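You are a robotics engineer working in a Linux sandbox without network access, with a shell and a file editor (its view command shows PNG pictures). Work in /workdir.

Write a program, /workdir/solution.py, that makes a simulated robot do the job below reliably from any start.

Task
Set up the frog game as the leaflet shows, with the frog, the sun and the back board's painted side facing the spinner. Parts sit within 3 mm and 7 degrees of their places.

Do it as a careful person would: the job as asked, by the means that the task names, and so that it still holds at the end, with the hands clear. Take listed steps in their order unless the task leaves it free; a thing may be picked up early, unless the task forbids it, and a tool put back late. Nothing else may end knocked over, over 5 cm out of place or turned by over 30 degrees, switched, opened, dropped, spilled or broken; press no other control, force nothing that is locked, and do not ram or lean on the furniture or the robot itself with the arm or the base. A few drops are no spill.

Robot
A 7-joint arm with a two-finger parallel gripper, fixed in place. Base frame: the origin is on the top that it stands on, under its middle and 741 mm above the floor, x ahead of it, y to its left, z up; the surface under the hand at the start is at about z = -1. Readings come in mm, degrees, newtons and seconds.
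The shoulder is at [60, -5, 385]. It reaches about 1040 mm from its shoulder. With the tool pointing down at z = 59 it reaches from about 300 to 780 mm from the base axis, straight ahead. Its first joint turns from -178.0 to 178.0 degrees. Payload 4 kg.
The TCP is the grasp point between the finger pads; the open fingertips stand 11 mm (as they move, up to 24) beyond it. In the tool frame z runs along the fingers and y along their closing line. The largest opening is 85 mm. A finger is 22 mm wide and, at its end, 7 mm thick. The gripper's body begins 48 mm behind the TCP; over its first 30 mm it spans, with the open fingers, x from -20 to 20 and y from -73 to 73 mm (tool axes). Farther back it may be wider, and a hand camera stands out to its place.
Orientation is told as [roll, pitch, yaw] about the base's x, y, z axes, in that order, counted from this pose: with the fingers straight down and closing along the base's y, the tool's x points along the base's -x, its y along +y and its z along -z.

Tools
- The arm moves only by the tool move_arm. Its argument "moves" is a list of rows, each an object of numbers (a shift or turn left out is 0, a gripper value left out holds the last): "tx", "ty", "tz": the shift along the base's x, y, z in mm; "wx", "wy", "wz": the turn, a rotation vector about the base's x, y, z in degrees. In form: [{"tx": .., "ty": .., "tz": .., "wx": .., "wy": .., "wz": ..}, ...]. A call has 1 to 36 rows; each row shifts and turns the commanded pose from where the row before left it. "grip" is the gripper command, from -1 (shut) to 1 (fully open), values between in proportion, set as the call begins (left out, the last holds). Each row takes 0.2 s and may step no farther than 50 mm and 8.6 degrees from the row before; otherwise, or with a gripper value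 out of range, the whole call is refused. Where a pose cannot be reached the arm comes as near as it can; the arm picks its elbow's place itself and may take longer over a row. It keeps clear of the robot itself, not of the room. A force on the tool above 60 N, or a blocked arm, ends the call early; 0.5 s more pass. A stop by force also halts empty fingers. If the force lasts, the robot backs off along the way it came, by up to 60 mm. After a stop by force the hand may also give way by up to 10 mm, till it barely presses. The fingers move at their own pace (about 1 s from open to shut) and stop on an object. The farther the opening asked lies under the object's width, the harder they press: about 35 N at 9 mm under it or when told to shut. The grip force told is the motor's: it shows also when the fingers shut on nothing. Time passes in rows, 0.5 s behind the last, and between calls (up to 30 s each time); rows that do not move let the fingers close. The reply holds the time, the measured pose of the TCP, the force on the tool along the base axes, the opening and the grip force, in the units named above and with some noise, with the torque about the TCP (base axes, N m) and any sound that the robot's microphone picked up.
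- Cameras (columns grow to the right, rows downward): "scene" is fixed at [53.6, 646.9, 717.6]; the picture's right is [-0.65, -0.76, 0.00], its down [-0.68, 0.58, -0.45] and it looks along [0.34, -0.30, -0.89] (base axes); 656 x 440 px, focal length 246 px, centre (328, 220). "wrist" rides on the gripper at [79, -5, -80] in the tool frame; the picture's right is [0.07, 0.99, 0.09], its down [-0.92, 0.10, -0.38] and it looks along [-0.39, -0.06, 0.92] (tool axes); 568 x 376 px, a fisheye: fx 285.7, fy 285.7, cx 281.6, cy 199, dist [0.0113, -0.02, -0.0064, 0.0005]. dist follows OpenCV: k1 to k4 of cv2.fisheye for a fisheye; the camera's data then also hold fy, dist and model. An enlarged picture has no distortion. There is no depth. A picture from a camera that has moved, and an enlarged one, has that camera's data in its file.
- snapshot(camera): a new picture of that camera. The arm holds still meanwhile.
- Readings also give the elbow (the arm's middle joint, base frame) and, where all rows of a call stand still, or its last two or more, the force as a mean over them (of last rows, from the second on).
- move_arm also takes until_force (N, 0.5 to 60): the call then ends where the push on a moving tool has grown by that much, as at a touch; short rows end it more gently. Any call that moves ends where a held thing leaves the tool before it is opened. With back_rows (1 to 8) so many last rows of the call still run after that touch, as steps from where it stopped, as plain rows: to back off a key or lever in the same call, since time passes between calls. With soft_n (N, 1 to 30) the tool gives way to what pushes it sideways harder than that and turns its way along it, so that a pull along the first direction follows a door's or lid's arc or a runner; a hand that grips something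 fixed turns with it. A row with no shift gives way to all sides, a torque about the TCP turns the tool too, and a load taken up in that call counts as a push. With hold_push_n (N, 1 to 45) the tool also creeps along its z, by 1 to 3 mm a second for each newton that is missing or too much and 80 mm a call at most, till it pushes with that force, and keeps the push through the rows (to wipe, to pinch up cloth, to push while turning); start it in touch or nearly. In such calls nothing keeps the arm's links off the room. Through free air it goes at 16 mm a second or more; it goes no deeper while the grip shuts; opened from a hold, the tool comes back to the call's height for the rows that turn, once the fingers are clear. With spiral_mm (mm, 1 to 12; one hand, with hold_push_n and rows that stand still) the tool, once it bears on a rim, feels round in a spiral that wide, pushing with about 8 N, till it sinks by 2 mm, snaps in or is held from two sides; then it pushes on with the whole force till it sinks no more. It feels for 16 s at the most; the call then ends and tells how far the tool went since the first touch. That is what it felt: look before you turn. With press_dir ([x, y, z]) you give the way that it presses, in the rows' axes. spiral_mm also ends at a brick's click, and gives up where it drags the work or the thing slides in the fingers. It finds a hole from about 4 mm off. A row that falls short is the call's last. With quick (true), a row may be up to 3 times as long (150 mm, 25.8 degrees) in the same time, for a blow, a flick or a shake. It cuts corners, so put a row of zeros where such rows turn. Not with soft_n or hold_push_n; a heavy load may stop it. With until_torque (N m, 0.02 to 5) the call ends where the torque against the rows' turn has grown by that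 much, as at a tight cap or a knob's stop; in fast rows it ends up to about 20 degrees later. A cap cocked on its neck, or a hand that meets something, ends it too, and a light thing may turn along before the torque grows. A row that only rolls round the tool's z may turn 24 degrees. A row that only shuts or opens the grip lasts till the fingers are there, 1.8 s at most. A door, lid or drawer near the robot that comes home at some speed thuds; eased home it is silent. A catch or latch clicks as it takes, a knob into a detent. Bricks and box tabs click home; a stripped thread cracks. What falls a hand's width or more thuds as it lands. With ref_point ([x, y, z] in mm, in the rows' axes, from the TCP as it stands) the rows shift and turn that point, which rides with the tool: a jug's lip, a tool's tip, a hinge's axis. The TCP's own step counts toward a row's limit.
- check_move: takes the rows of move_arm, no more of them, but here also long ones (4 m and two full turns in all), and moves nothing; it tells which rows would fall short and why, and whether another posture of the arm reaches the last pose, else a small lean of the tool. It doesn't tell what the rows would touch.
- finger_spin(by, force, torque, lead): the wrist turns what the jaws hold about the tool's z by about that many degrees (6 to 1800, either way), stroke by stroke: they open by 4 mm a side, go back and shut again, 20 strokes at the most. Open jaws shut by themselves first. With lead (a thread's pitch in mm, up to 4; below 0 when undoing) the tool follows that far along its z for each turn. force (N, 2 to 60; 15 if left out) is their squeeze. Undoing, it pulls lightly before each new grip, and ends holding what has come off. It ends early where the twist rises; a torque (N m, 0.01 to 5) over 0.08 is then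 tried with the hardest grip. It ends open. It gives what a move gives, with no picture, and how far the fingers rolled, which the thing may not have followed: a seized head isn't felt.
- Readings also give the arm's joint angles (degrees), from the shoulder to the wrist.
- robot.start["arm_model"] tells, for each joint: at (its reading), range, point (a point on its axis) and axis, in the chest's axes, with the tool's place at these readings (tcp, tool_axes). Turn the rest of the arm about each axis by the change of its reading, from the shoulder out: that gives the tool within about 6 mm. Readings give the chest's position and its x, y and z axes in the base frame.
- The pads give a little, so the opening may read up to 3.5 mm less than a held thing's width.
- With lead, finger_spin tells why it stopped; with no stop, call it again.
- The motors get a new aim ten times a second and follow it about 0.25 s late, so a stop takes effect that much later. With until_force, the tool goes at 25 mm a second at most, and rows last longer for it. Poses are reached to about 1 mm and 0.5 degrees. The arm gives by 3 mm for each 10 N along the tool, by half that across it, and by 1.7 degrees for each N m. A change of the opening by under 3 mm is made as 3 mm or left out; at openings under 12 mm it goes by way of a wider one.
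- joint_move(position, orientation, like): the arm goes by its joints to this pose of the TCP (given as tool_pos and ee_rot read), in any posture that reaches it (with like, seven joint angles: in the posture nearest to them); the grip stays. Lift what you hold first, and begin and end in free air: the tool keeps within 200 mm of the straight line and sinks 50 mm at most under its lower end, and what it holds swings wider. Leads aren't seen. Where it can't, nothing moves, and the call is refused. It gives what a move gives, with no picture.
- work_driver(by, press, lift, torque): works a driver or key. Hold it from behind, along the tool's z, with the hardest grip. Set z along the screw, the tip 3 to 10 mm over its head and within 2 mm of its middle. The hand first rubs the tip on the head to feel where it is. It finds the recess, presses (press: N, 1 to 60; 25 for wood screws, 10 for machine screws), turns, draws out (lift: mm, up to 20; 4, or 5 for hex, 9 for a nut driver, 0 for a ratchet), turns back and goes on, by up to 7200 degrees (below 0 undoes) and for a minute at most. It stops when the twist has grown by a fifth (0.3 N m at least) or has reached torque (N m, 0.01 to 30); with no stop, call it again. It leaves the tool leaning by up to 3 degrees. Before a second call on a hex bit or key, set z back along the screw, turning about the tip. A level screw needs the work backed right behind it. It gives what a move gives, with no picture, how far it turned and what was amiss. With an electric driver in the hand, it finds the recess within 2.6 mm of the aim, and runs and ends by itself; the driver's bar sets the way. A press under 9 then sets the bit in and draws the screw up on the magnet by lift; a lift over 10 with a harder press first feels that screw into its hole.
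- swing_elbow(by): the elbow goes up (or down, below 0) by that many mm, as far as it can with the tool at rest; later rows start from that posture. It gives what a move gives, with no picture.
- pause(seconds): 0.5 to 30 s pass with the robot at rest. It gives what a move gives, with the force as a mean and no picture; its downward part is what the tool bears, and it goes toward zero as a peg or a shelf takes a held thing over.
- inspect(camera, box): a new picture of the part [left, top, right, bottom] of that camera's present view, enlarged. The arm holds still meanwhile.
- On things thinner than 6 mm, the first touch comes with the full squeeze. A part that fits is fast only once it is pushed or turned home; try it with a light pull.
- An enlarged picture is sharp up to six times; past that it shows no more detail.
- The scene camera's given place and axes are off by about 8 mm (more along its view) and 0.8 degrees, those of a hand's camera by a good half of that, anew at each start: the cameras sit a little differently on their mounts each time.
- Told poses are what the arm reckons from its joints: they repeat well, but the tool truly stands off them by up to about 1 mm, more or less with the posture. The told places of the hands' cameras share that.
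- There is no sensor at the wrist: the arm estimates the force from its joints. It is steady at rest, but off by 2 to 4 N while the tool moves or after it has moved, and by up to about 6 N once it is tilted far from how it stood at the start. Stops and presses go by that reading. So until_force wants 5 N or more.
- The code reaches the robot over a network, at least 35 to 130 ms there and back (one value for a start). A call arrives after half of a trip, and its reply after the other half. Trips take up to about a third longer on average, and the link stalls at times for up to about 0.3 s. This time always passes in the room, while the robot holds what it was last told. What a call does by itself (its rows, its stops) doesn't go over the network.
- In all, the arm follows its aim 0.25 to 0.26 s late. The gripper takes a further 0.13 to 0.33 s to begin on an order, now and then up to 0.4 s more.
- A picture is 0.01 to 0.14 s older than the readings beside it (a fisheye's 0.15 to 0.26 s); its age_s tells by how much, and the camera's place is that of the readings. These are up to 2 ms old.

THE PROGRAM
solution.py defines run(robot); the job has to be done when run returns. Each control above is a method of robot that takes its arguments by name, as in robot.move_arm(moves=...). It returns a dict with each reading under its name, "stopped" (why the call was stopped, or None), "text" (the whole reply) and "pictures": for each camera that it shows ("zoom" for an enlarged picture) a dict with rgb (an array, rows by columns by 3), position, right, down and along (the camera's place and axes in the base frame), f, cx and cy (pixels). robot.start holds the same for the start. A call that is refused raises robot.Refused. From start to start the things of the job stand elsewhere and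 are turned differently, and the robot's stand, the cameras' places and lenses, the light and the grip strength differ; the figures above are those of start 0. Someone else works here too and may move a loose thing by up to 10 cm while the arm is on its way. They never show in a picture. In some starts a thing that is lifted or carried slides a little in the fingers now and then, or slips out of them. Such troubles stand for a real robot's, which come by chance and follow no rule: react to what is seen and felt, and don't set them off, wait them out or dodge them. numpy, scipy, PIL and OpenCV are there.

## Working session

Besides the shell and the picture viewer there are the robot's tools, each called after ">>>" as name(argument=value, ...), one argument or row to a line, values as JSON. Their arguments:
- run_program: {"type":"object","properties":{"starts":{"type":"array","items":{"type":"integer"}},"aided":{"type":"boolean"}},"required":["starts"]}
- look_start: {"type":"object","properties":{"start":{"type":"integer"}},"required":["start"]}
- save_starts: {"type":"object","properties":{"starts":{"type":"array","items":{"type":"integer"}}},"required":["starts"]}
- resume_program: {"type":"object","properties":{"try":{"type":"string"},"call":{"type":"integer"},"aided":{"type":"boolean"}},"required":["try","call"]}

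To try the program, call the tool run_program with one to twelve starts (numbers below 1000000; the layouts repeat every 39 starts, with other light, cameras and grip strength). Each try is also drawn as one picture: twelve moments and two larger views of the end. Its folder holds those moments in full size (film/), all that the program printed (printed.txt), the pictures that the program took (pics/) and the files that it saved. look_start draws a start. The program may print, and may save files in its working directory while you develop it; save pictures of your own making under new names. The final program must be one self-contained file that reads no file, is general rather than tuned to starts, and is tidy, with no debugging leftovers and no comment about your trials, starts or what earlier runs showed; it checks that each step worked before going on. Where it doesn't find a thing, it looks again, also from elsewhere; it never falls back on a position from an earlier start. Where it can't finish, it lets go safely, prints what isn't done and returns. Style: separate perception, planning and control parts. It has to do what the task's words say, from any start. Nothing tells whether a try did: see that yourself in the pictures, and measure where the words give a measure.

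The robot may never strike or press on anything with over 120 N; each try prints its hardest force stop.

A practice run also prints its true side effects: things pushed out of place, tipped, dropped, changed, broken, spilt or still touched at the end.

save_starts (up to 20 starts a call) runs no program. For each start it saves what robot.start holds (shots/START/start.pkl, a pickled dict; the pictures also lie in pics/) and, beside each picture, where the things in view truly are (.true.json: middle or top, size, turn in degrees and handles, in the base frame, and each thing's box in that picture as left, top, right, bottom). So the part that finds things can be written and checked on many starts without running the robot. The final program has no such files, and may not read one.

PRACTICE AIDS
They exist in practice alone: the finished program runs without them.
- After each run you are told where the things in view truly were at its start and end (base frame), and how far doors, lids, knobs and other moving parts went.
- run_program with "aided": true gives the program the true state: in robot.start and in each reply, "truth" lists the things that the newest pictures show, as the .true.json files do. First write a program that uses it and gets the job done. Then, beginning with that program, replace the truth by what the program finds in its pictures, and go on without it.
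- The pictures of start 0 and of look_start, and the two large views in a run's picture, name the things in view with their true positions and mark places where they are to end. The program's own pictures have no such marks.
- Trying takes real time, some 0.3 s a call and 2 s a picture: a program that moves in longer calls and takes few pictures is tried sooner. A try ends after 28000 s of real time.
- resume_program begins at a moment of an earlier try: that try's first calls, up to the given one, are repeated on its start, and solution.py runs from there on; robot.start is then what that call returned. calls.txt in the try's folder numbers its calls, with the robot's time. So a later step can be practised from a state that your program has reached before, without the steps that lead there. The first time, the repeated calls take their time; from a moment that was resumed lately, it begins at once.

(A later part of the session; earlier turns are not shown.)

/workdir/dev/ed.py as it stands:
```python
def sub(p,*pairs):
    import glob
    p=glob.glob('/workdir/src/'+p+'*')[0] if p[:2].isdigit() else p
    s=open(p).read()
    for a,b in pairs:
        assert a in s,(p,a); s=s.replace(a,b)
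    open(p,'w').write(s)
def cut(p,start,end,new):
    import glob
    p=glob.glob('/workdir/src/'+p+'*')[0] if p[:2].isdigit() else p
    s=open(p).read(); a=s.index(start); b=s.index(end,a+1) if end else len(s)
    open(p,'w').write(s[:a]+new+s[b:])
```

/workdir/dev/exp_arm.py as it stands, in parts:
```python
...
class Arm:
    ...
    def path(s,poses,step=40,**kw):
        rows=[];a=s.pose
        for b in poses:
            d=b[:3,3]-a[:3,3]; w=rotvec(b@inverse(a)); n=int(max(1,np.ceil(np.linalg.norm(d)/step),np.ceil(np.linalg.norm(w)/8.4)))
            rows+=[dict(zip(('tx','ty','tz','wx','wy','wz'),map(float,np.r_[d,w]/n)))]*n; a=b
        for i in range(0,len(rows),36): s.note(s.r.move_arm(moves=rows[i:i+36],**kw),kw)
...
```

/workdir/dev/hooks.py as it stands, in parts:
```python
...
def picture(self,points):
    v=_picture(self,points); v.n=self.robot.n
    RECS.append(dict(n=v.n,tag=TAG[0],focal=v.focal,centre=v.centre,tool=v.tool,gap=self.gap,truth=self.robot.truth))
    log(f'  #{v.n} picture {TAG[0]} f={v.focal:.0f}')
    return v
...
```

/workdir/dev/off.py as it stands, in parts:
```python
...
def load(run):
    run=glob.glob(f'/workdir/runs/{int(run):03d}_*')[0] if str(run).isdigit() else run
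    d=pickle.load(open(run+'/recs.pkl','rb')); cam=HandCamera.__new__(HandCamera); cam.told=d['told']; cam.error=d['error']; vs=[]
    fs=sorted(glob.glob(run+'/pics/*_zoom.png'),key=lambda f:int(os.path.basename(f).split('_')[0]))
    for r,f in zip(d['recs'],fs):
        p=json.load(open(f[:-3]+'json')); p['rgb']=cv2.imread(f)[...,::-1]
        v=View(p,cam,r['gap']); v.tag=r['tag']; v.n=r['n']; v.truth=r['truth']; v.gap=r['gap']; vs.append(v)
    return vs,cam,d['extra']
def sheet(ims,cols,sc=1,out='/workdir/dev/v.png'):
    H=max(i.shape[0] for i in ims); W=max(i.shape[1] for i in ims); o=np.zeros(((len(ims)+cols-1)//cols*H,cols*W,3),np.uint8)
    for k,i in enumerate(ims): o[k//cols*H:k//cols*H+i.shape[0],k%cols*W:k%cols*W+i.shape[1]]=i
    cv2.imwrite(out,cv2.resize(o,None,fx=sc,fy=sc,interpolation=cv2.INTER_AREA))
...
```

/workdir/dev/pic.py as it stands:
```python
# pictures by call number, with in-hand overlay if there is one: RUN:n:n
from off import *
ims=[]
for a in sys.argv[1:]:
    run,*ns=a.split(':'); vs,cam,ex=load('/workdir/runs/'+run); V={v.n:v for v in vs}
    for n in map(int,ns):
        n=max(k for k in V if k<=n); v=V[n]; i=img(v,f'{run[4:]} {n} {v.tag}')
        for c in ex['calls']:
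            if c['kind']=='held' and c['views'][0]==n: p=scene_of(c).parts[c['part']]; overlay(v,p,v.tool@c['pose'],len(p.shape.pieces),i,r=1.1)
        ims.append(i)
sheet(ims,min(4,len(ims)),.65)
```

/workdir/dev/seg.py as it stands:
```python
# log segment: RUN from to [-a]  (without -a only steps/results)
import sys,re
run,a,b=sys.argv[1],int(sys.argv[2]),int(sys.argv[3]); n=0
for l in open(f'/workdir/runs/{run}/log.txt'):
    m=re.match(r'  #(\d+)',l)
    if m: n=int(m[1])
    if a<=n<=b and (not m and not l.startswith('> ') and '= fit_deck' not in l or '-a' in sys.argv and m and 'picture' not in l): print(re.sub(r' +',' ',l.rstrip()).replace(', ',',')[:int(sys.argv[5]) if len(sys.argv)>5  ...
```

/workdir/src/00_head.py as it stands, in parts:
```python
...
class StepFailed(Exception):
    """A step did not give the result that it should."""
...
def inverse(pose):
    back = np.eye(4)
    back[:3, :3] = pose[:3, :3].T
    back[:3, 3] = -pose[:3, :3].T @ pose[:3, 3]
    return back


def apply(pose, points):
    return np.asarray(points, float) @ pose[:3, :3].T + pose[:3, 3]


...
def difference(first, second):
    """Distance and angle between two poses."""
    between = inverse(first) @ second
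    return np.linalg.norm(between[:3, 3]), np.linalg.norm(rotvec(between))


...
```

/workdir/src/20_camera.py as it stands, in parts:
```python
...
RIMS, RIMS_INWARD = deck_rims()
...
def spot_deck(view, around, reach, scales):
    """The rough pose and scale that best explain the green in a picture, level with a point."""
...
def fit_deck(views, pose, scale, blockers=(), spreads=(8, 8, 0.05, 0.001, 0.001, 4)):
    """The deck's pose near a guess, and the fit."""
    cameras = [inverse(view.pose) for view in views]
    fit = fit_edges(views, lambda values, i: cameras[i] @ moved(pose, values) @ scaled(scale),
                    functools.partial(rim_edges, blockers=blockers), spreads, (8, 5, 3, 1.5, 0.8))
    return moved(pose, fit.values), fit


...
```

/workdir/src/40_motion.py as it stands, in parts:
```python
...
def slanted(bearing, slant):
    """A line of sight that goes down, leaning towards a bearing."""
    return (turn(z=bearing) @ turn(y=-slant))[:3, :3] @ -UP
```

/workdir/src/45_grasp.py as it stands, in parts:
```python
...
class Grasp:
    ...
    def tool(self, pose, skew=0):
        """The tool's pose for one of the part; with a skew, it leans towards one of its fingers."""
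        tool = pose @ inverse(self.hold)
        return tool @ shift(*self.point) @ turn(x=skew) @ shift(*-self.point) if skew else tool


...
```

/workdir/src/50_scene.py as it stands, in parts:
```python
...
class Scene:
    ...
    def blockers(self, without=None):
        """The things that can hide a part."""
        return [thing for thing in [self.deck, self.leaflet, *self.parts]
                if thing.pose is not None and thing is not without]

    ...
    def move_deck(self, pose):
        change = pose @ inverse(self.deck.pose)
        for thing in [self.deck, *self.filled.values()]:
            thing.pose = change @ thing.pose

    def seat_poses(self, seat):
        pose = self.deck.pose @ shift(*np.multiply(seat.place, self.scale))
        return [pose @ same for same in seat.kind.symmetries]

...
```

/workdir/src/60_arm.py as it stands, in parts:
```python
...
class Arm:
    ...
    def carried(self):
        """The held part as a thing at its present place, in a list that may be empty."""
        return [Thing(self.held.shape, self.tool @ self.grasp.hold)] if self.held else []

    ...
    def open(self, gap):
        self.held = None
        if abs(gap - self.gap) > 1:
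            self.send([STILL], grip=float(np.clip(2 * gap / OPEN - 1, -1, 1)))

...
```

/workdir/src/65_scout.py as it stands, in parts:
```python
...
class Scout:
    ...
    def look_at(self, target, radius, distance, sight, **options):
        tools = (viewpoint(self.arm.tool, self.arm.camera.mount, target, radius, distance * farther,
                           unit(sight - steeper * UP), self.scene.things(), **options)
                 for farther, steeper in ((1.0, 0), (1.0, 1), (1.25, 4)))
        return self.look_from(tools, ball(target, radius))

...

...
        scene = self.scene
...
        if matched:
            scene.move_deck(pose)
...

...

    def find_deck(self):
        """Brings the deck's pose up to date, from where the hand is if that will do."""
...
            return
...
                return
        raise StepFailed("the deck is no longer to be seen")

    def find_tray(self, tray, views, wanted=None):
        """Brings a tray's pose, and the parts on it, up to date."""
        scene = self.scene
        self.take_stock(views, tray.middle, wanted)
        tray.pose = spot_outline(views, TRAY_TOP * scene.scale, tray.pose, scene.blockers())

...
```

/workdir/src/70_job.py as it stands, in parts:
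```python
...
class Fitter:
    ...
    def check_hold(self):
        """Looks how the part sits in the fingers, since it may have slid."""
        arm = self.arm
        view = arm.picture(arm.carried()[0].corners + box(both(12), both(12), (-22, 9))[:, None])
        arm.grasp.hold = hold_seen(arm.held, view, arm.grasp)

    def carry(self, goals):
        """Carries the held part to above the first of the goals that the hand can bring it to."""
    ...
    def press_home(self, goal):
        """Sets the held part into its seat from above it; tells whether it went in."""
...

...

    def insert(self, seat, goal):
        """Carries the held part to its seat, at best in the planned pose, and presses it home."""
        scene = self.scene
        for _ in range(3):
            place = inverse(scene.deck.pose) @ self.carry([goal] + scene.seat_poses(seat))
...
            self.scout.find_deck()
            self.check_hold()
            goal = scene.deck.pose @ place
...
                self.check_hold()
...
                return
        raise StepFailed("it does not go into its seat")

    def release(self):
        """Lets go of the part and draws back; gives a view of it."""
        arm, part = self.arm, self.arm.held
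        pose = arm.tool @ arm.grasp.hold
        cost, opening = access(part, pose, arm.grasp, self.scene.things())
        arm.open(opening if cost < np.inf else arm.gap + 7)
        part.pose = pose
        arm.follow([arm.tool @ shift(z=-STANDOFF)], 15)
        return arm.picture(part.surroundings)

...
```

```bash
cd /workdir && cat src/60_arm.py
```

```text
# ======================================================================================
# Control: the arm
# ======================================================================================

def row_between(start, end):
    step = np.r_[end[:3, 3] - start[:3, 3], rotvec(end @ inverse(start))]
    return dict(zip(("tx", "ty", "tz", "wx", "wy", "wz"), map(float, step)))


def rows_through(poses, stride):
    """Rows along a chain of poses, at most stride mm each, that start and end gently."""
    lengths = [max(mm / stride, degrees / 8.0, 1e-6)
               for mm, degrees in map(difference, poses, poses[1:])]
    marks = np.r_[0, np.cumsum(lengths)]
    paces = np.ones(int(np.ceil(marks[-1])))
    if marks[-1] > 1 and stride > 8:
        paces = np.r_[0.25, 0.6, paces[1:], 0.6, 0.25]
    stops = [poses[0]]
    for mark in np.cumsum(paces) / paces.sum() * marks[-1]:
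        i = min(np.searchsorted(marks, mark) - 1, len(lengths) - 1)
        whole = np.array(list(row_between(poses[i], poses[i + 1]).values()))
        stops.append(moved(poses[i], whole * (mark - marks[i]) / lengths[i]))
    return list(map(row_between, stops, stops[1:]))


STILL = {"tx": 0.0}


class Arm:
    """Moves the robot and keeps its latest readings."""

    def __init__(self, robot):
        self.robot = robot
        self.held = self.grasp = None
        self.settled = True
        self.read(robot.start)
        self.camera = HandCamera(robot.start["pictures"]["wrist"], self.tool)

    def read(self, reply):
        turned = Rotation.from_euler("xyz", reply["ee_rot"], degrees=True).as_rotvec(degrees=True)
        self.tool = nudge(np.r_[reply["tool_pos"], turned]) @ FINGERS_DOWN
        self.gap = reply["finger_gap"]
        self.joints = np.array(reply["joint angles"])
        self.stopped = reply["stopped"]
        if self.held and ("left the tool" in (self.stopped or "") or self.gap < 1.0):
            self.held.last_seen = self.carried()[0].middle
            self.held = None
            raise StepFailed("it slipped out of the fingers")

    def hand(self):
        return hand_shape(round(self.gap)), self.tool

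    def carried(self):
        """The held part as a thing at its present place, in a list that may be empty."""
        return [Thing(self.held.shape, self.tool @ self.grasp.hold)] if self.held else []

    def load(self):
        """The shapes that move with the tool, and their poses in its frame."""
        held = [(self.held.shape, self.grasp.hold)] if self.held else []
        return [(self.hand()[0], np.eye(4))] + held

    def send(self, rows, **options):
        self.settled = False
        for first in range(0, len(rows), 36):
            self.read(self.robot.move_arm(moves=rows[first:first + 36], **options))
            if self.stopped:
                break

    def follow(self, poses, stride=40.0):
        """Goes through free air along the poses, and checks that the tool arrives."""
        self.send(rows_through([self.tool, *poses], stride))
        distance, angle = difference(self.tool, poses[-1])
        if self.stopped or distance > 8 or angle > 4:
            raise StepFailed(f"a move ended {distance:.0f} mm and {angle:.0f} degrees short"
                             f" ({self.stopped or 'out of reach'})")

    def can_follow(self, *legs):
        """Whether the arm can go along chains of poses, one after the other."""
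        stops = [self.tool]
        for leg in legs:
            stops += leg[::-1 - len(leg) // 17][::-1]
        try:
            reply = self.robot.check_move(moves=list(map(row_between, stops, stops[1:])))
        except self.robot.Refused:
            return False
        return "would fall short" not in reply

    def feel(self, goal, force, stride=5.0):
        """Goes straight towards a pose till the tool meets a force; tells whether it met it."""
        self.send(rows_through([self.tool, goal], stride), until_force=force)
        return self.stopped is not None

    def trim(self, goal):
        """Takes out what friction in the joints leaves of the way to a pose."""
        for _ in range(4):
            if np.hypot(*(goal - self.tool)[:2, 3]) < 0.45 and difference(self.tool, goal)[1] < 0.5:
                break
            self.send([{name: 0.5 * step for name, step in row_between(self.tool, goal).items()}])

    def search_hole(self, force):
        """Presses the held part down and feels round for its hole."""
        self.send([STILL] * 2, hold_push_n=force, spiral_mm=4.5, press_dir=[0, 0, -1])

    def wipe(self, goal):
        """Goes to a pose while pressing down lightly."""
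        self.send([STILL] * 3 + rows_through([self.tool, goal], 5), hold_push_n=7, press_dir=[0, 0, -1])

    def unwind(self, goal):
        """Goes by the joints to a pose in free air, in the elbow-up posture, if there is a way."""
        angles = Rotation.from_matrix((goal @ FINGERS_DOWN)[:3, :3]).as_euler("xyz", degrees=True)
        self.settled = False
        with contextlib.suppress(self.robot.Refused):
            self.read(self.robot.joint_move(position=goal[:3, 3].tolist(), orientation=angles.tolist(),
                                            like=posture(goal).tolist()))

    def rise(self, height):
        """Goes straight up to a height, drawing in if the arm is too short."""
        polar = to_polar(self.tool)
        if polar[2] < height - 1:
            way = polar_steps([polar, np.r_[polar[:2], height, polar[3:]]])
            self.send(rows_through([self.tool, *way], 30))

    def relax(self, bearing):
        """Goes high above the table, with all joints near the middle of their ranges."""
        self.rise(400)
        self.unwind(from_polar([500, bearing, 480, 0, 0, 0]))

    def open(self, gap):
        self.held = None
        if abs(gap - self.gap) > 1:
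            self.send([STILL], grip=float(np.clip(2 * gap / OPEN - 1, -1, 1)))

    def shut(self):
        self.send([STILL], grip=-1.0)

    def picture(self, points):
        """An enlarged picture that takes in the points, once the arm is at rest."""
        if not self.settled:
            self.read(self.robot.pause(seconds=0.5))
            self.settled = True
        frame = self.camera.frame(apply(inverse(self.tool), points))
        return View(self.robot.inspect(camera="wrist", box=frame)["pictures"]["zoom"],
                    self.camera, self.gap)
```

```bash
cd /workdir && cat > /tmp/e.py <<'E'
import sys; sys.path.insert(0,'/workdir/dev')
from ed import *
cut('70','    def insert(self, seat, goal):','    def release(self):','''    def hovers_over(self, goal):
        return np.hypot(*(self.arm.grasp.tool(goal) - self.arm.tool)[:2, 3]) < 25

    def insert(self, seat, goal):
        """Carries the held part to its seat, at best in the planned pose, and presses it home."""
        scene = self.scene
        for _ in range(3):
            place = inverse(scene.deck.pose) @ self.carry([goal] + scene.seat_poses(seat))
            above = self.arm.tool
            self.scout.find_deck()
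            self.check_hold()
            goal = scene.deck.pose @ place
            if difference(self.arm.tool, above)[0] > 5 or not self.hovers_over(goal):
                goal = self.carry([goal] + scene.seat_poses(seat))
                self.scout.glance_at_deck()
                self.check_hold()
            if self.hovers_over(goal) and self.press_home(goal):
                return
        raise StepFailed("it does not go into its seat")

''')
cut('65','    def find_deck(self):','    def find_tray(','''    def match_deck(self, view, guess):
        """Takes the deck's pose from a view, if that shows it near a guess; tells whether it does."""
        scene = self.scene
        pose, fit = fit_deck([view], guess, scene.scale, scene.blockers(scene.deck) + self.arm.carried())
        matched = fit.support > 0.75 and fit.coverage > 0.25
        if matched:
            scene.move_deck(pose)
        return matched

    def glance_at_deck(self):
        """Looks at the deck from where the hand is; tells whether it shows at about its last place."""
        pose = self.scene.deck.pose
        return self.match_deck(self.arm.picture(apply(pose, RIMS * self.scene.scale * 1.08)), pose)

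    def find_deck(self):
        """Brings the deck's pose up to date, from where the hand is if that will do."""
        if self.glance_at_deck():
            return
        middle = self.scene.deck.pose[:3, 3]
        for side in (0, 120, 240):
            view = self.look_at(middle, 270, 380, slanted(side, side / 16))
            if self.match_deck(view, spot_deck(view, middle, 360, [self.scene.scale])[0]):
                return
        raise StepFailed("the deck is no longer to be seen")

''')
E
python3 /tmp/e.py
for a in "018_start17 108 192" "018_start18 115 128" "018_start20 690 704"; do python3 dev/seg.py $a | grep -v '= locate\|trim\|fill f' | cut -c1-160; python3 dev/seg.py $a -a | grep "'grip': -1.0" | cut -c1-140; echo; done; cd dev; python3 pic.py 018_start17:117:144:170:176 018_start18:123:628 018_start20:699 018_start16:624
```

```text
= relocate 0.7s q=0.81 frog c=[514.4 676.8 15. ] yaw=174.5 tilt=125.2 | err [-0.6 -1.2 0. ] yaw 175.0 tilt 125
= choose NONE
= choose cost 16.0 g1 frog tilt 125>48 gcost 2.0 open 53 skew -15 pick [729. 36. 26. 54. -5. 33.] put [568. 102. 61. -35. 36. 44.]
! pick failed #121: the fingers did not close on it
= review []
= relocate 8.1s q=0.93 frog c=[519.1 704.6 13.2] yaw=169.3 tilt=135.6 | err [-0.9 -0.4 0.2] yaw 170.0 tilt 135
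= relocate 1.1s q=0.91 frog c=[519.1 704.5 13.2] yaw=169.2 tilt=135.4 | err [-0.9 -0.5 0.2] yaw 170.0 tilt 135
= choose NONE
= choose cost 10.2 g1 frog tilt 135>48 gcost 2.0 open 53 skew 0 pick [ 697. 46. 29. 27. -21. -151.] put [313. 100. 59. -39. -41. -44.]
! pick failed #148: the fingers did not close on it
= review []
= relocate 10.1s q=0.89 frog c=[525.1 730.9 13.2] yaw=165.8 tilt=137.5 | err [ 0.1 -1.1 0.2] yaw 166.0 tilt 137
= relocate 1.1s q=0.90 frog c=[524.8 731.4 13.2] yaw=165.5 tilt=137.3 | err [-0.2 -0.6 0.2] yaw 166.0 tilt 137
= choose NONE
= choose cost 8.1 g0 frog tilt 137>48 gcost 0.0 open 67 skew 0 pick [639. 49. 18. 29. -47. 23.] put [520. 97. 30. -26. 23. 50.]
= pick gap 54.8 width 53.7
= hold_seen 1.2s frog [ 0. -0. -0. 0. 0. 0.] sup=0.44 frog c=[148.3 416. 101.5] yaw=-123.9 tilt=47.7 | err [-17.7 12. 0.5] yaw -124.0 tilt 48
= lower None [-0. 0.5 -0.3 0.2 0.4 -0. ]
= relocate 10.3s q=0.51 frog c=[133.3 425.7 17.2] yaw=-121.9 tilt=41.8 | err [-1.7 -0.3 -4.8] yaw -124.0 tilt 23
= relocate 15.0s q=0.45 frog c=[133.5 425.9 18.8] yaw=-122.7 tilt=36.4 | err [-1.5 -0.1 -3.2] yaw -124.0 tilt 23
 #119 193.9 move_ {'moves': 1,'grip': -1.0} [517.6,645.2,31.1] [-32.3,30.4,-124.1] F [-1.2,-1.2,-0.4] gap 0.0 48.4 J [ 28 93 -56 37 18 45 31
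 #146 245.8 move_ {'moves': 1,'grip': -1.0} [517.7,674.3,30.8] [13.9,-31.2,71.6] F [-1.0,0.4,0.7] gap 0.0 43.8 J [ 49 83 11 36 -50 48 -124] 
 #171 301.8 move_ {'moves': 1,'grip': -1.0} [525.3,730.7,18.9] [-12.8,55.0,-114.7] F [-1.2,-0.5,2.6] gap 54.8 62.4 J [ 31 96 -54 49 26 5 38]

! pick failed #127: the fingers did not close on it
 #125 195.0 move_ {'moves': 1,'grip': -1.0} [591.8,143.4,37.5] [51.9,-10.6,-134.9] F [-1.4,1.4,9.8] gap 46.1 54.6 J [ 39 72 -4 87 74 60 -52]

= relocate 0.1s q=0.96 sun c=[ 323.4 -157.2 12.7] yaw=37.6 tilt=93.6 | err [-0.6 0.8 0.7] yaw 38.0 tilt 94
= front_votes 0.0s 3.31
= choose cost 24.6 g1 sun tilt 94>0 gcost 3.0 open 35 skew 15 pick [231. -23. 39. -9. -16. 150.] put [345. 30. 137. -75. -7. -85.]
! pick failed #703: the fingers did not close on it
 #701 1013.4 move_ {'moves': 1,'grip': -1.0} [338.9,-163.9,43.3] [-15.7,-19.1,-52.3] F [3.4,2.6,13.8] gap 14.1 43.0 J [-14 54 -9 135 109 34 
```

View /workdir/dev/v.png

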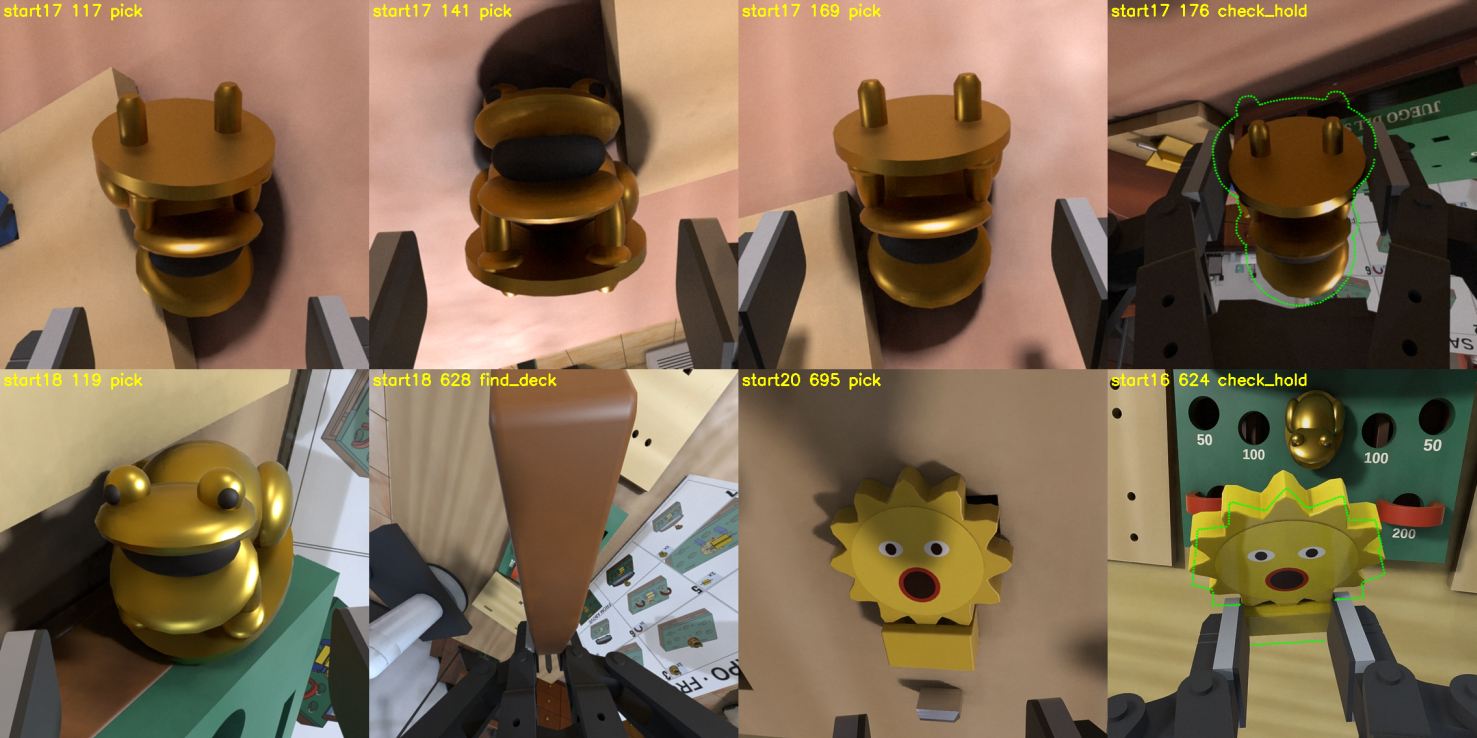

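```bash
cd /workdir && python3 dev/seg.py 018_start16 585 1300 | grep -v '= locate\|trim\|fill f' | cut -c1-150 | uniq | head -60; echo; python3 dev/seg.py 018_start16 605 616 -a | grep '#' | cut -c1-130
```

```text
= pick gap 29.5 width 29.7
= hold_seen 0.0s sun [ 0. 0. -0. 0. 0. 0.] sup=0.96 sun c=[493.8 215.3 68.6] yaw=-115.9 tilt=93.1 | err [-1.2 0.3 -0.4] yaw -116.0 tilt 93
= lower None [-0.4 -0.1 0.1 0.4 -0.2 -0. ]
= relocate 0.1s q=0.94 sun c=[494.1 214.9 -2. ] yaw=-115.8 tilt=93.6 | err [ 0.1 -0.1 0. ] yaw -116.0 tilt 94
= front_votes 0.0s 3.35
= choose cost 12.1 g1 sun tilt 94>0 gcost 3.0 open 43 skew 0 pick [598. 14. 21. 21. 26. -40.] put [357. 22. 154. -59. -12. -78.]
= pick gap 29.5 width 29.7
= hold_seen 1.0s sun [-0. -0. -0. 0. 0. 0.] sup=0.13 sun c=[484.7 -10.4 322.8] yaw=-141.6 tilt=52.0 | err [-3.3 3.6 -2.2] yaw -141.0 tilt 52
= hold_seen 1.0s sun [-0. -0. -0. 0. 0. 0.] sup=0.14 sun c=[484. -11.5 323.2] yaw=-141.5 tilt=52.5 | err [-3. 3.5 -1.8] yaw -141.0 tilt 53
= hold_seen 0.9s sun [-0. -0. -0. 0. 0. 0.] sup=0.08 sun c=[483.4 -10.3 323.5] yaw=-141.7 tilt=52.2 | err [-2.6 3.7 -1.5] yaw -141.0 tilt 52
= hold_seen 0.9s sun [-0. -0. -0. 0. 0. 0.] sup=0.11 sun c=[482.9 -10.3 323.6] yaw=-141.4 tilt=52.4 | err [-3.1 2.7 -1.4] yaw -141.0 tilt 52
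! insert failed #651: it does not go into its seat
= review ['frog','left post','right post','spinner','left bridge','right bridge','back board']
= relocate 4.5s q=0.90 sun c=[385.6 135.1 -1.7] yaw=-141.4 tilt=93.4 | err [-0.4 -0.9 0.3] yaw -142.0 tilt 94
= front_votes 0.0s 3.48
= relocate 0.9s q=0.91 sun c=[385.6 135.1 -1.8] yaw=-141.5 tilt=93.6 | err [-0.4 -0.9 0.2] yaw -142.0 tilt 94
= front_votes 0.0s 3.48
= choose cost 16.6 g1 sun tilt 94>0 gcost 3.0 open 37 skew 0 pick [384. 11. 24. 16. 9. -62.] put [352. 28. 147. -74. -9. -83.]
= pick gap 29.5 width 29.7
= hold_seen 0.1s sun [ 3. -0.1 0.3 -0.1 0.4 -0.1] sup=0.96 sun c=[475.3 -8.9 316.7] yaw=-116.8 tilt=63.6 | err [ 0.3 0.1 -1.3] yaw -117.0 tilt 63
= hold_seen 0.0s sun [0. 0. 0. 0. 0. 0.] sup=0.97 sun c=[473.8 -9.7 316.8] yaw=-117.0 tilt=63.6 | err [-0.2 0.3 -1.2] yaw -117.0 tilt 63
= hold_seen 0.0s sun [0. 0. 0. 0. 0. 0.] sup=0.96 sun c=[489.1 -17.6 318.7] yaw=-146.3 tilt=67.3 | err [ 0.1 -0.6 -1.3] yaw -146.0 tilt 67
= hold_seen 0.1s sun [0. 0. 0. 0. 0. 0.] sup=0.95 sun c=[473.6 -9.3 316.6] yaw=-116.9 tilt=63.8 | err [-0.4 -0.3 -1.4] yaw -117.0 tilt 64
! insert failed #735: it does not go into its seat
= review ['frog','left post','right post','spinner','left bridge','right bridge','back board']
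= relocate 5.1s q=0.46 sun c=[371.9 142.4 -18.6] yaw=73.5 tilt=137.7 | err [-10.1 -0.6 -16.6] yaw -114.0 tilt 94
= front_votes 0.0s -1.85
= relocate 8.0s q=0.94 sun c=[382.6 142.5 -1.5] yaw=-113.9 tilt=93.6 | err [ 0.6 -0.5 0.5] yaw -114.0 tilt 94
= front_votes 0.0s 2.51
= relocate 0.1s q=0.94 sun c=[382.5 142.3 -1.7] yaw=-113.9 tilt=93.5 | err [ 0.5 -0.7 0.3] yaw -114.0 tilt 94
= front_votes 0.0s 4.18
= choose cost 15.9 g1 sun tilt 94>0 gcost 3.0 open 43 skew 0 pick [414. 15. 24. 12. 15. -39.] put [352. 28. 147. -74. -9. -83.]
= pick gap 29.5 width 29.7
= hold_seen 0.1s sun [ 2.5 -0. 0.1 0. 0.2 -0.1] sup=0.97 sun c=[473.6 -10.2 316.3] yaw=-116.8 tilt=64.2 | err [-0.4 -0.2 -1.7] yaw -117.0 tilt 64
= hold_seen 0.1s sun [ 0. -0. 0. 0. 0. 0.] sup=0.97 sun c=[472.2 -9.5 316.4] yaw=-117.1 tilt=64.0 | err [ 0.2 0.5 -1.6] yaw -117.0 tilt 64
= hold_seen 0.1s sun [ 0. -0. 0. 0. 0. 0.] sup=0.96 sun c=[486.9 -17.7 318.6] yaw=-146.5 tilt=67.8 | err [-0.1 0.3 -1.4] yaw -147.0 tilt 68
= hold_seen 0.1s sun [ 0. -0. 0. 0. 0. 0.] sup=0.97 sun c=[473.1 -9.5 316.7] yaw=-117.1 tilt=63.9 | err [ 0.1 -0.5 -1.3] yaw -117.0 tilt 64
! insert failed #821: it does not go into its seat
= review ['frog','left post','right post','spinner','left bridge','right bridge','back board']
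= relocate 4.8s q=0.39 sun c=[375.5 142.6 -16.6] yaw=69.7 tilt=133.2 | err [ -9.5 -0.4 -14.6] yaw -115.0 tilt 94
= front_votes 0.0s -1.91
= relocate 8.6s q=0.94 sun c=[384.9 142.7 -1.7] yaw=-115.1 tilt=93.8 | err [-0.1 -0.3 0.3] yaw -115.0 tilt 94
= front_votes 0.0s 2.55
= relocate 0.1s q=0.93 sun c=[384.8 142.6 -1.8] yaw=-115.0 tilt=93.6 | err [-0.2 -0.4 0.2] yaw -115.0 tilt 94
= front_votes 0.0s 4.22
= choose cost 16.2 g3 sun tilt 94>0 gcost 4.0 open 66 skew 0 pick [451. 15. 21. 8. 17. -25.] put [374. 28. 178. -76. -3. -72.]
! pick failed #876: the fingers did not close on it
= review ['frog','left post','right post','spinner','left bridge','right bridge','back board']
= relocate 5.0s q=0.33 sun c=[371. 156.3 -54.8] yaw=-13.2 tilt=85.9 | err [-13. 3.3 -52.8] yaw -116.0 tilt 94
= front_votes 0.0s -0.74
= relocate 6.7s q=0.29 sun c=[370.9 156.9 -53.9] yaw=160.5 tilt=88.0 | err [-13.1 3.9 -51.9] yaw -116.0 tilt 94
= take_stock []
= relocate 0.1s q=0.93 sun c=[383.8 152.2 -1.7] yaw=-116.1 tilt=93.5 | err [-0.2 -0.8 0.3] yaw -116.0 tilt 94
= front_votes 0.0s 3.28
= choose cost 15.2 g4 sun tilt 94>0 gcost 3.0 open 66 skew 0 pick [446. 7. 16. 19. 18. 131.] put [322. 24. 176. -66. -20. 90.]
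= pick gap 51.2 width 53.0
= hold_seen 0.1s sun [-0. -0. -0. 0. 0. 0.] sup=0.95 sun c=[ 470. -100.5 304.5] yaw=141.3 tilt=86.1 | err [-1. -0.5 0.5] yaw 141.0 tilt 86
= hold_seen 0.1s sun [-0. -0. -0. 0. 0. 0.] sup=0.94 sun c=[470.5 -99.4 304.8] yaw=140.3 tilt=86.0 | err [-1.5 -0.4 0.8] yaw 140.0 tilt 86
= hold_seen 0.1s sun [-0. -0. -0. 0. 0. 0.] sup=0.95 sun c=[470.7 -99.1 304.6] yaw=139.5 tilt=85.8 | err [-1.3 -1.1 0.6] yaw 139.0 tilt 86
! insert failed #979: it cannot be brought there as it is held

 #605 844.2 move_ {'moves': 8} [637.4,220.1,92.8] [-0.1,0.3,-55.8] F [-0.7,1.5,1.4] gap 43.3 0.1 J [ -1 73 -55 65 57 68 72]
 #606 845.3 pause {'seconds': 0.5} [637.4,219.9,92.7] [0.0,0.3,-55.8] F [-1.0,1.7,1.5] gap 43.3 0.0 J [ -1 73 -55 65 57 68 72]
 #609 852.0 move_ {'moves': 23} [509.4,207.5,60.9] [0.5,-33.7,153.5] F [-2.6,1.9,1.6] gap 43.3 0.4 J [ -2 74 -34 64 12 73 -49]
 #610 853.0 pause {'seconds': 0.5} [509.3,207.7,60.8] [0.4,-33.7,153.6] F [-2.7,1.8,1.5] gap 43.3 0.6 J [ -2 74 -34 64 12 73 -49]
 #612 855.8 move_ {'moves': 10,'until_force': 10} [484.8,220.2,20.9] [0.5,-33.8,154.1] F [-1.2,0.3,1.1] gap 43.3 0.3 J [ -1 77 -33
 #613 856.6 move_ {'moves': 1} [485.4,219.1,21.4] [0.4,-33.7,154.2] F [-1.7,0.8,1.6] gap 43.3 0.0 J [ -1 77 -33 68 12 67 -49]
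 #614 858.2 move_ {'moves': 1,'grip': -1.0} [485.6,219.7,23.1] [0.0,-33.6,154.4] F [-1.9,-0.4,2.9] gap 29.5 96.1 J [ -2 76 -34 69 
 #615 859.7 move_ {'moves': 5,'until_force': 30} [485.7,219.8,41.4] [0.0,-33.5,154.4] F [-2.1,-0.1,0.3] gap 29.5 95.8 J [ -2 74 -3
```

```bash
cd /workdir/dev && cat > tr.py <<'E'
# where a thing truly was through a run: RUN name
import pickle,sys
d=pickle.load(open(f'/workdir/runs/{sys.argv[1]}/recs.pkl','rb')); last=None
for r in d['recs']:
    T=[(t['centre'],t['yaw'],t['tilt']) for t in r['truth'] or [] if t['name']==sys.argv[2]]
    if T:
        seen=r['n']
        if T!=last: print(r['n'],r['tag'],T); last=T
print('last seen',seen)
E
python3 tr.py 018_start18 'sun face'; python3 tr.py 018_start18 'painted back board' | head -8;  python3 tr.py 018_start23 'sun face'; python3 seg.py 018_start23 601 720 | grep -v '= locate\|trim\|fill f' | cut -c1-150
```

```text
4  [([301.0, -205.0, 39.0], 46.0, 0)]
431 find_deck [([473.0, -322.0, 13.0], 98.0, 74)]
867 drag [([522.0, -308.0, -2.0], 11.0, 90)]
last seen 1114
4  [([203.0, -165.0, 44.0], -60.0, 0)]
221 find_deck [([202.0, -165.0, 44.0], -60.0, 0)]
431 find_deck [([275.0, -242.0, 20.0], -130.0, 88)]
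480 check_hold [([410.0, 285.0, 221.0], -93.0, 90)]
487 release [([410.0, 287.0, 101.0], -78.0, 90)]
491 study back board [([410.0, 287.0, 101.0], 102.0, 90)]
507 find_deck [([515.0, -18.0, 158.0], -137.0, 0)]
511 find_deck [([425.0, -12.0, 313.0], -135.0, 45)]
4  [([411.0, -111.0, 44.0], 68.0, 0)]
426 check_hold [([409.0, -112.0, 45.0], 75.0, 2)]
605 find_deck [([543.0, -44.0, 18.0], 175.0, 79)]
655 drag [([538.0, -44.0, 4.0], 139.0, 94)]
last seen 1000
! insert failed #601: it slipped out of the fingers
= review ['frog','left post','right post','spinner','left bridge','right bridge','back board']
= take_stock []
= relocate 4.1s q=0.68 sun c=[543.3 -44.7 17.5] yaw=171.5 tilt=81.3 | err [ 0.3 -0.7 -0.5] yaw 175.0 tilt 79
= front_votes 0.0s 2.35
= relocate 0.1s q=0.96 sun c=[542.9 -44.3 18. ] yaw=174.5 tilt=79.3 | err [-0.1 -0.3 -0. ] yaw 175.0 tilt 79
= front_votes 0.0s 2.25
= choose NONE
= choose NONE
= drag sun c=[542.9 -4.3 18. ] yaw=174.5 tilt=79.3 | err [ 4.9 39.7 14. ] yaw 139.0 tilt 94
= relocate 4.0s q=0.62 sun c=[536.9 -44. 3.5] yaw=138.4 tilt=93.8 | err [-1.1 -0. -0.5] yaw 139.0 tilt 94
= front_votes 0.0s 0.0
= relocate 0.1s q=0.97 sun c=[536.9 -43.9 3.4] yaw=-41.4 tilt=93.4 | err [-1.1 0.1 -0.6] yaw 139.0 tilt 94
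= front_votes 0.0s 0.0
= relocate 0.1s q=0.95 sun c=[537. -43.9 3.5] yaw=138.6 tilt=93.4 | err [-1. 0.1 -0.5] yaw 139.0 tilt 94
= front_votes 0.0s 0.0
= relocate 0.2s q=0.96 sun c=[537.1 -43.9 3.6] yaw=-41.4 tilt=93.5 | err [-0.9 0.1 -0.4] yaw 139.0 tilt 94
= front_votes 0.0s 0.0
= take_stock []
= relocate 0.4s q=0.73 sun c=[537. -43.6 3.6] yaw=138.7 tilt=92.6 | err [-1. 0.4 -0.4] yaw 139.0 tilt 94
= front_votes 0.0s 0.0
= relocate 0.1s q=0.93 sun c=[537. -43.6 3.6] yaw=-41.1 tilt=92.8 | err [-1. 0.4 -0.4] yaw 139.0 tilt 94
= front_votes 0.0s 0.0
= relocate 1.1s q=0.93 sun c=[536.9 -43.8 3.5] yaw=138.7 tilt=93.2 | err [-1.1 0.2 -0.5] yaw 139.0 tilt 94
= front_votes 0.0s 0.0
= relocate 1.4s q=0.90 sun c=[536.9 -43.9 3.4] yaw=-41.3 tilt=93.4 | err [-1.1 0.1 -0.6] yaw 139.0 tilt 94
= front_votes 0.0s 0.0
```

```bash
cd /workdir/dev && python3 seg.py 018_start16 975 1300 -a 190 | head -24; python3 seg.py 018_start18 830 900 | grep -v '= locate\|trim\|fill f' | cut -c1-150;  python3 seg.py 018_start18 860 867 -a 330 | grep '#'; python3 seg.py 018_start23 648 655 -a 330 | grep '#';  python3 pic.py 018_start18:858:867:871:900 018_start23:647:655:663:667
```

```text
 #976 1388.4 move_ {'moves': 7} [465.7,-112.5,323.9] [-18.0,12.7,-150.3] F [-2.2,2.6,-0.7] gap 51.2 90.9 J [-71 54 -85 92 33 77 18]
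 #977 1389.5 pause {'seconds': 0.5} [465.5,-112.3,324.0] [-17.9,12.7,-150.3] F [-2.1,2.6,-0.8] gap 51.2 90.4 J [-71 54 -85 92 33 77 18]
= hold_seen 0.1s sun [-0. -0. -0. 0. 0. 0.] sup=0.95 sun c=[470.7 -99.1 304.6] yaw=139.5 tilt=85.8 | err [-1.3 -1.1 0.6] yaw 139.0 tilt 86
! insert failed #979: it cannot be brought there as it is held
! fill failed #979: it cannot be brought there as it is held
 #980 1397.7 move_ {'moves': 36,'until_force': 8} [465.7,-112.3,144.1] [-18.0,12.7,-150.3] F [-1.5,-0.3,1.4] gap 51.2 90.5 J [-68 68 -70 103 49 57 15]
 #981 1399.5 move_ {'moves': 31,'until_force': 8} [465.9,-112.2,125.2] [-17.8,12.7,-150.3] F [-4.0,1.2,1.0] gap 51.2 90.3 J [-67 69 -68 103 50 55 15] ['stopped in row 6: the force on the too
 #982 1400.7 move_ {'moves': 1,'grip': 0.36941176470588233} [465.9,-112.5,125.4] [-17.8,12.7,-150.3] F [-1.8,0.6,1.8] gap 58.8 0.1 J [-67 69 -68 103 50 55 15]
 #983 1402.7 move_ {'moves': 7} [464.1,-130.3,170.1] [-17.9,12.7,-150.3] F [-0.9,-0.5,-1.6] gap 58.8 0.2 J [-70 65 -71 100 45 60 19]
 #984 1403.8 pause {'seconds': 0.5} [464.0,-130.2,169.7] [-17.9,12.7,-150.3] F [-0.9,-0.5,-1.6] gap 58.8 0.0 J [-70 66 -71 100 45 60 19]
 #986 1406.7 move_ {'moves': 11} [464.1,-130.1,400.6] [-17.8,12.7,-150.2] F [0.1,0.4,-3.1] gap 58.8 0.1 J [-72 49 -87 82 28 88 22]
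 #987 1411.3 joint {} [558.6,-34.9,480.9] [0.1,-0.1,175.8] F [-1.8,0.4,-2.1] gap 58.8 0.2 J [-4 26 0 58 0 95 0]
 #988 1412.4 pause {'seconds': 0.5} [558.6,-34.9,480.4] [0.1,-0.2,175.8] F [-1.7,0.5,-2.1] gap 58.8 0.1 J [-4 26 0 58 0 95 0]
 #991 1414.9 move_ {'moves': 8} [433.1,-29.5,329.5] [0.0,12.5,175.9] F [-1.1,3.5,-0.1] gap 58.8 0.1 J [ -6 6 -1 117 0 44 1]
 #992 1416.0 pause {'seconds': 0.5} [433.3,-29.5,329.5] [0.0,12.4,175.9] F [-1.0,3.6,-0.3] gap 58.8 0.1 J [ -6 6 -1 117 0 45 1]
 #995 1418.9 move_ {'moves': 8} [416.2,-184.1,263.6] [-8.0,31.6,-157.3] F [-2.2,3.5,0.9] gap 58.8 0.1 J [-80 29 -38 117 -25 38 90]
 #996 1421.3 joint {} [416.5,-183.3,264.0] [-8.0,31.7,-157.3] F [-4.3,2.1,-1.3] gap 58.8 0.0 J [-52 24 0 118 -46 48 111]
 #997 1422.4 pause {'seconds': 0.5} [416.4,-183.3,263.8] [-8.1,31.7,-157.3] F [-4.4,2.1,-1.2] gap 58.8 0.0 J [-52 24 0 118 -46 48 111]
 #1000 1425.4 move_ {'moves': 9} [441.6,-38.1,316.3] [0.3,11.9,175.0] F [-1.8,-0.9,-0.9] gap 58.8 0.0 J [ 19 9 29 118 -7 43 8]
 #1001 1427.5 joint {} [440.5,-38.4,315.9] [0.3,11.9,175.0] F [-0.2,2.0,-1.3] gap 58.8 0.0 J [ -6 8 0 117 0 43 1]
 #1002 1428.6 pause {'seconds': 0.5} [440.5,-38.3,315.8] [0.3,11.9,175.0] F [-0.2,2.1,-1.2] gap 58.8 0.1 J [ -6 9 0 117 0 43 1]
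 #1005 1431.5 move_ {'moves': 9} [438.2,110.9,264.9] [7.5,31.8,146.8] F [-0.3,3.3,-0.6] gap 58.8 0.1 J [ 64 24 30 120 33 40 -98]
 #1006 1433.6 joint {} [438.3,111.1,264.8] [8.1,31.6,147.2] F [-1.6,4.9,-3.4] gap 58.8 0.1 J [ 42 23 2 119 46 48 -110]
 #1007 1434.7 pause {'seconds': 0.5} [438.4,111.0,264.9] [8.1,31.6,147.2] F [-1.5,4.7,-3.4] gap 58.8 0.0 J [ 42 23 2 119 46 48 -110]
= take_stock ['sun']
= take_stock []
= relocate 0.1s q=0.97 sun c=[ 472.1 -320.9 13.4] yaw=98.4 tilt=74.3 | err [-0.9 1.1 0.4] yaw 98.0 tilt 74
= front_votes 0.0s 1.4
= choose NONE
= choose NONE
= drag sun c=[ 456.8 -283.9 13.4] yaw=98.4 tilt=74.3 | err [-65.2 24.1 15.4] yaw 11.0 tilt 90
= relocate 4.8s q=0.51 sun c=[ 438. -283.3 92.1] yaw=71.8 tilt=131.1 | err [-84. 24.7 94.1] yaw 11.0 tilt 90
= front_votes 0.0s 0.0
= relocate 5.9s q=0.30 sun c=[ 509.8 -304.2 10.1] yaw=81.2 tilt=75.6 | err [-12.2 3.8 12.1] yaw 11.0 tilt 90
= take_stock []
 #860 1219.2 move_ {'moves': 1,'grip': -1.0} [682.2,-316.8,246.3] [0.0,-0.1,69.0] F [-0.5,-0.8,-0.7] gap 0.0 44.8 J [-29 66 -10 24 10 90 -86]
 #862 1223.4 move_ {'moves': 15} [459.6,-331.8,109.5] [-7.5,-12.8,83.2] F [-0.9,1.4,-1.1] gap 0.0 45.7 J [-62 54 -23 89 5 43 -54]
 #863 1227.6 move_ {'moves': 19,'until_force': 6} [467.6,-321.7,63.0] [-7.5,-12.7,83.2] F [-0.1,1.6,0.4] gap 0.0 45.2 J [-59 58 -21 89 5 37 -54] ['stopped in row 19: the force on the tool changed by as much as was asked; the commanded pose now lies on the r']
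 #864 1230.3 move_ {'moves': 11,'hold_push_n': 7,'press_dir': [0,0,-1]} [452.8,-285.3,43.8] [-7.6,-13.0,83.2] F [-1.4,1.3,-0.8] gap 0.0 45.4 J [-58 58 -20 97 5 29 -55]
 #865 1232.3 move_ {'moves': 7} [445.1,-295.4,90.7] [-7.7,-13.1,83.2] F [-1.0,0.5,-0.4] gap 0.0 45.3 J [-60 53 -22 97 4 35 -54]
 #866 1233.3 pause {'seconds': 0.5} [445.2,-295.5,90.6] [-7.7,-13.1,83.2] F [-1.0,0.5,-0.3] gap 0.0 45.0 J [-60 53 -22 97 4 35 -54]
 #648 916.0 move_ {'moves': 1,'grip': -1.0} [486.2,-107.5,119.2] [-6.6,10.1,141.0] F [2.0,-2.2,-1.1] gap 0.0 23.5 J [-26 40 -14 120 36 12 -57]
 #650 923.2 move_ {'moves': 23} [542.6,-43.1,106.5] [0.0,0.1,-65.1] F [0.8,-3.6,-0.5] gap 0.0 23.5 J [-37 62 -56 97 62 57 72]
 #651 927.6 move_ {'moves': 19,'until_force': 6} [542.0,-42.6,51.6] [-0.1,0.0,-65.7] F [0.7,-2.1,-0.2] gap 0.0 22.7 J [-35 67 -51 98 66 51 68]
 #652 930.3 move_ {'moves': 11,'hold_push_n': 7,'press_dir': [0,0,-1]} [543.1,-4.5,35.0] [-0.1,-0.3,-65.8] F [0.9,-5.8,6.2] gap 0.0 22.3 J [-29 68 -49 98 68 49 62]
 #653 932.3 move_ {'moves': 7} [542.4,-2.8,80.0] [-0.1,-0.3,-65.7] F [1.0,-3.8,-0.1] gap 0.0 23.4 J [-30 64 -52 98 63 53 65]
 #654 933.4 pause {'seconds': 0.5} [542.3,-2.7,79.6] [-0.1,-0.3,-65.7] F [1.1,-3.9,-0.2] gap 0.0 23.7 J [-30 64 -52 98 63 53 65]
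```

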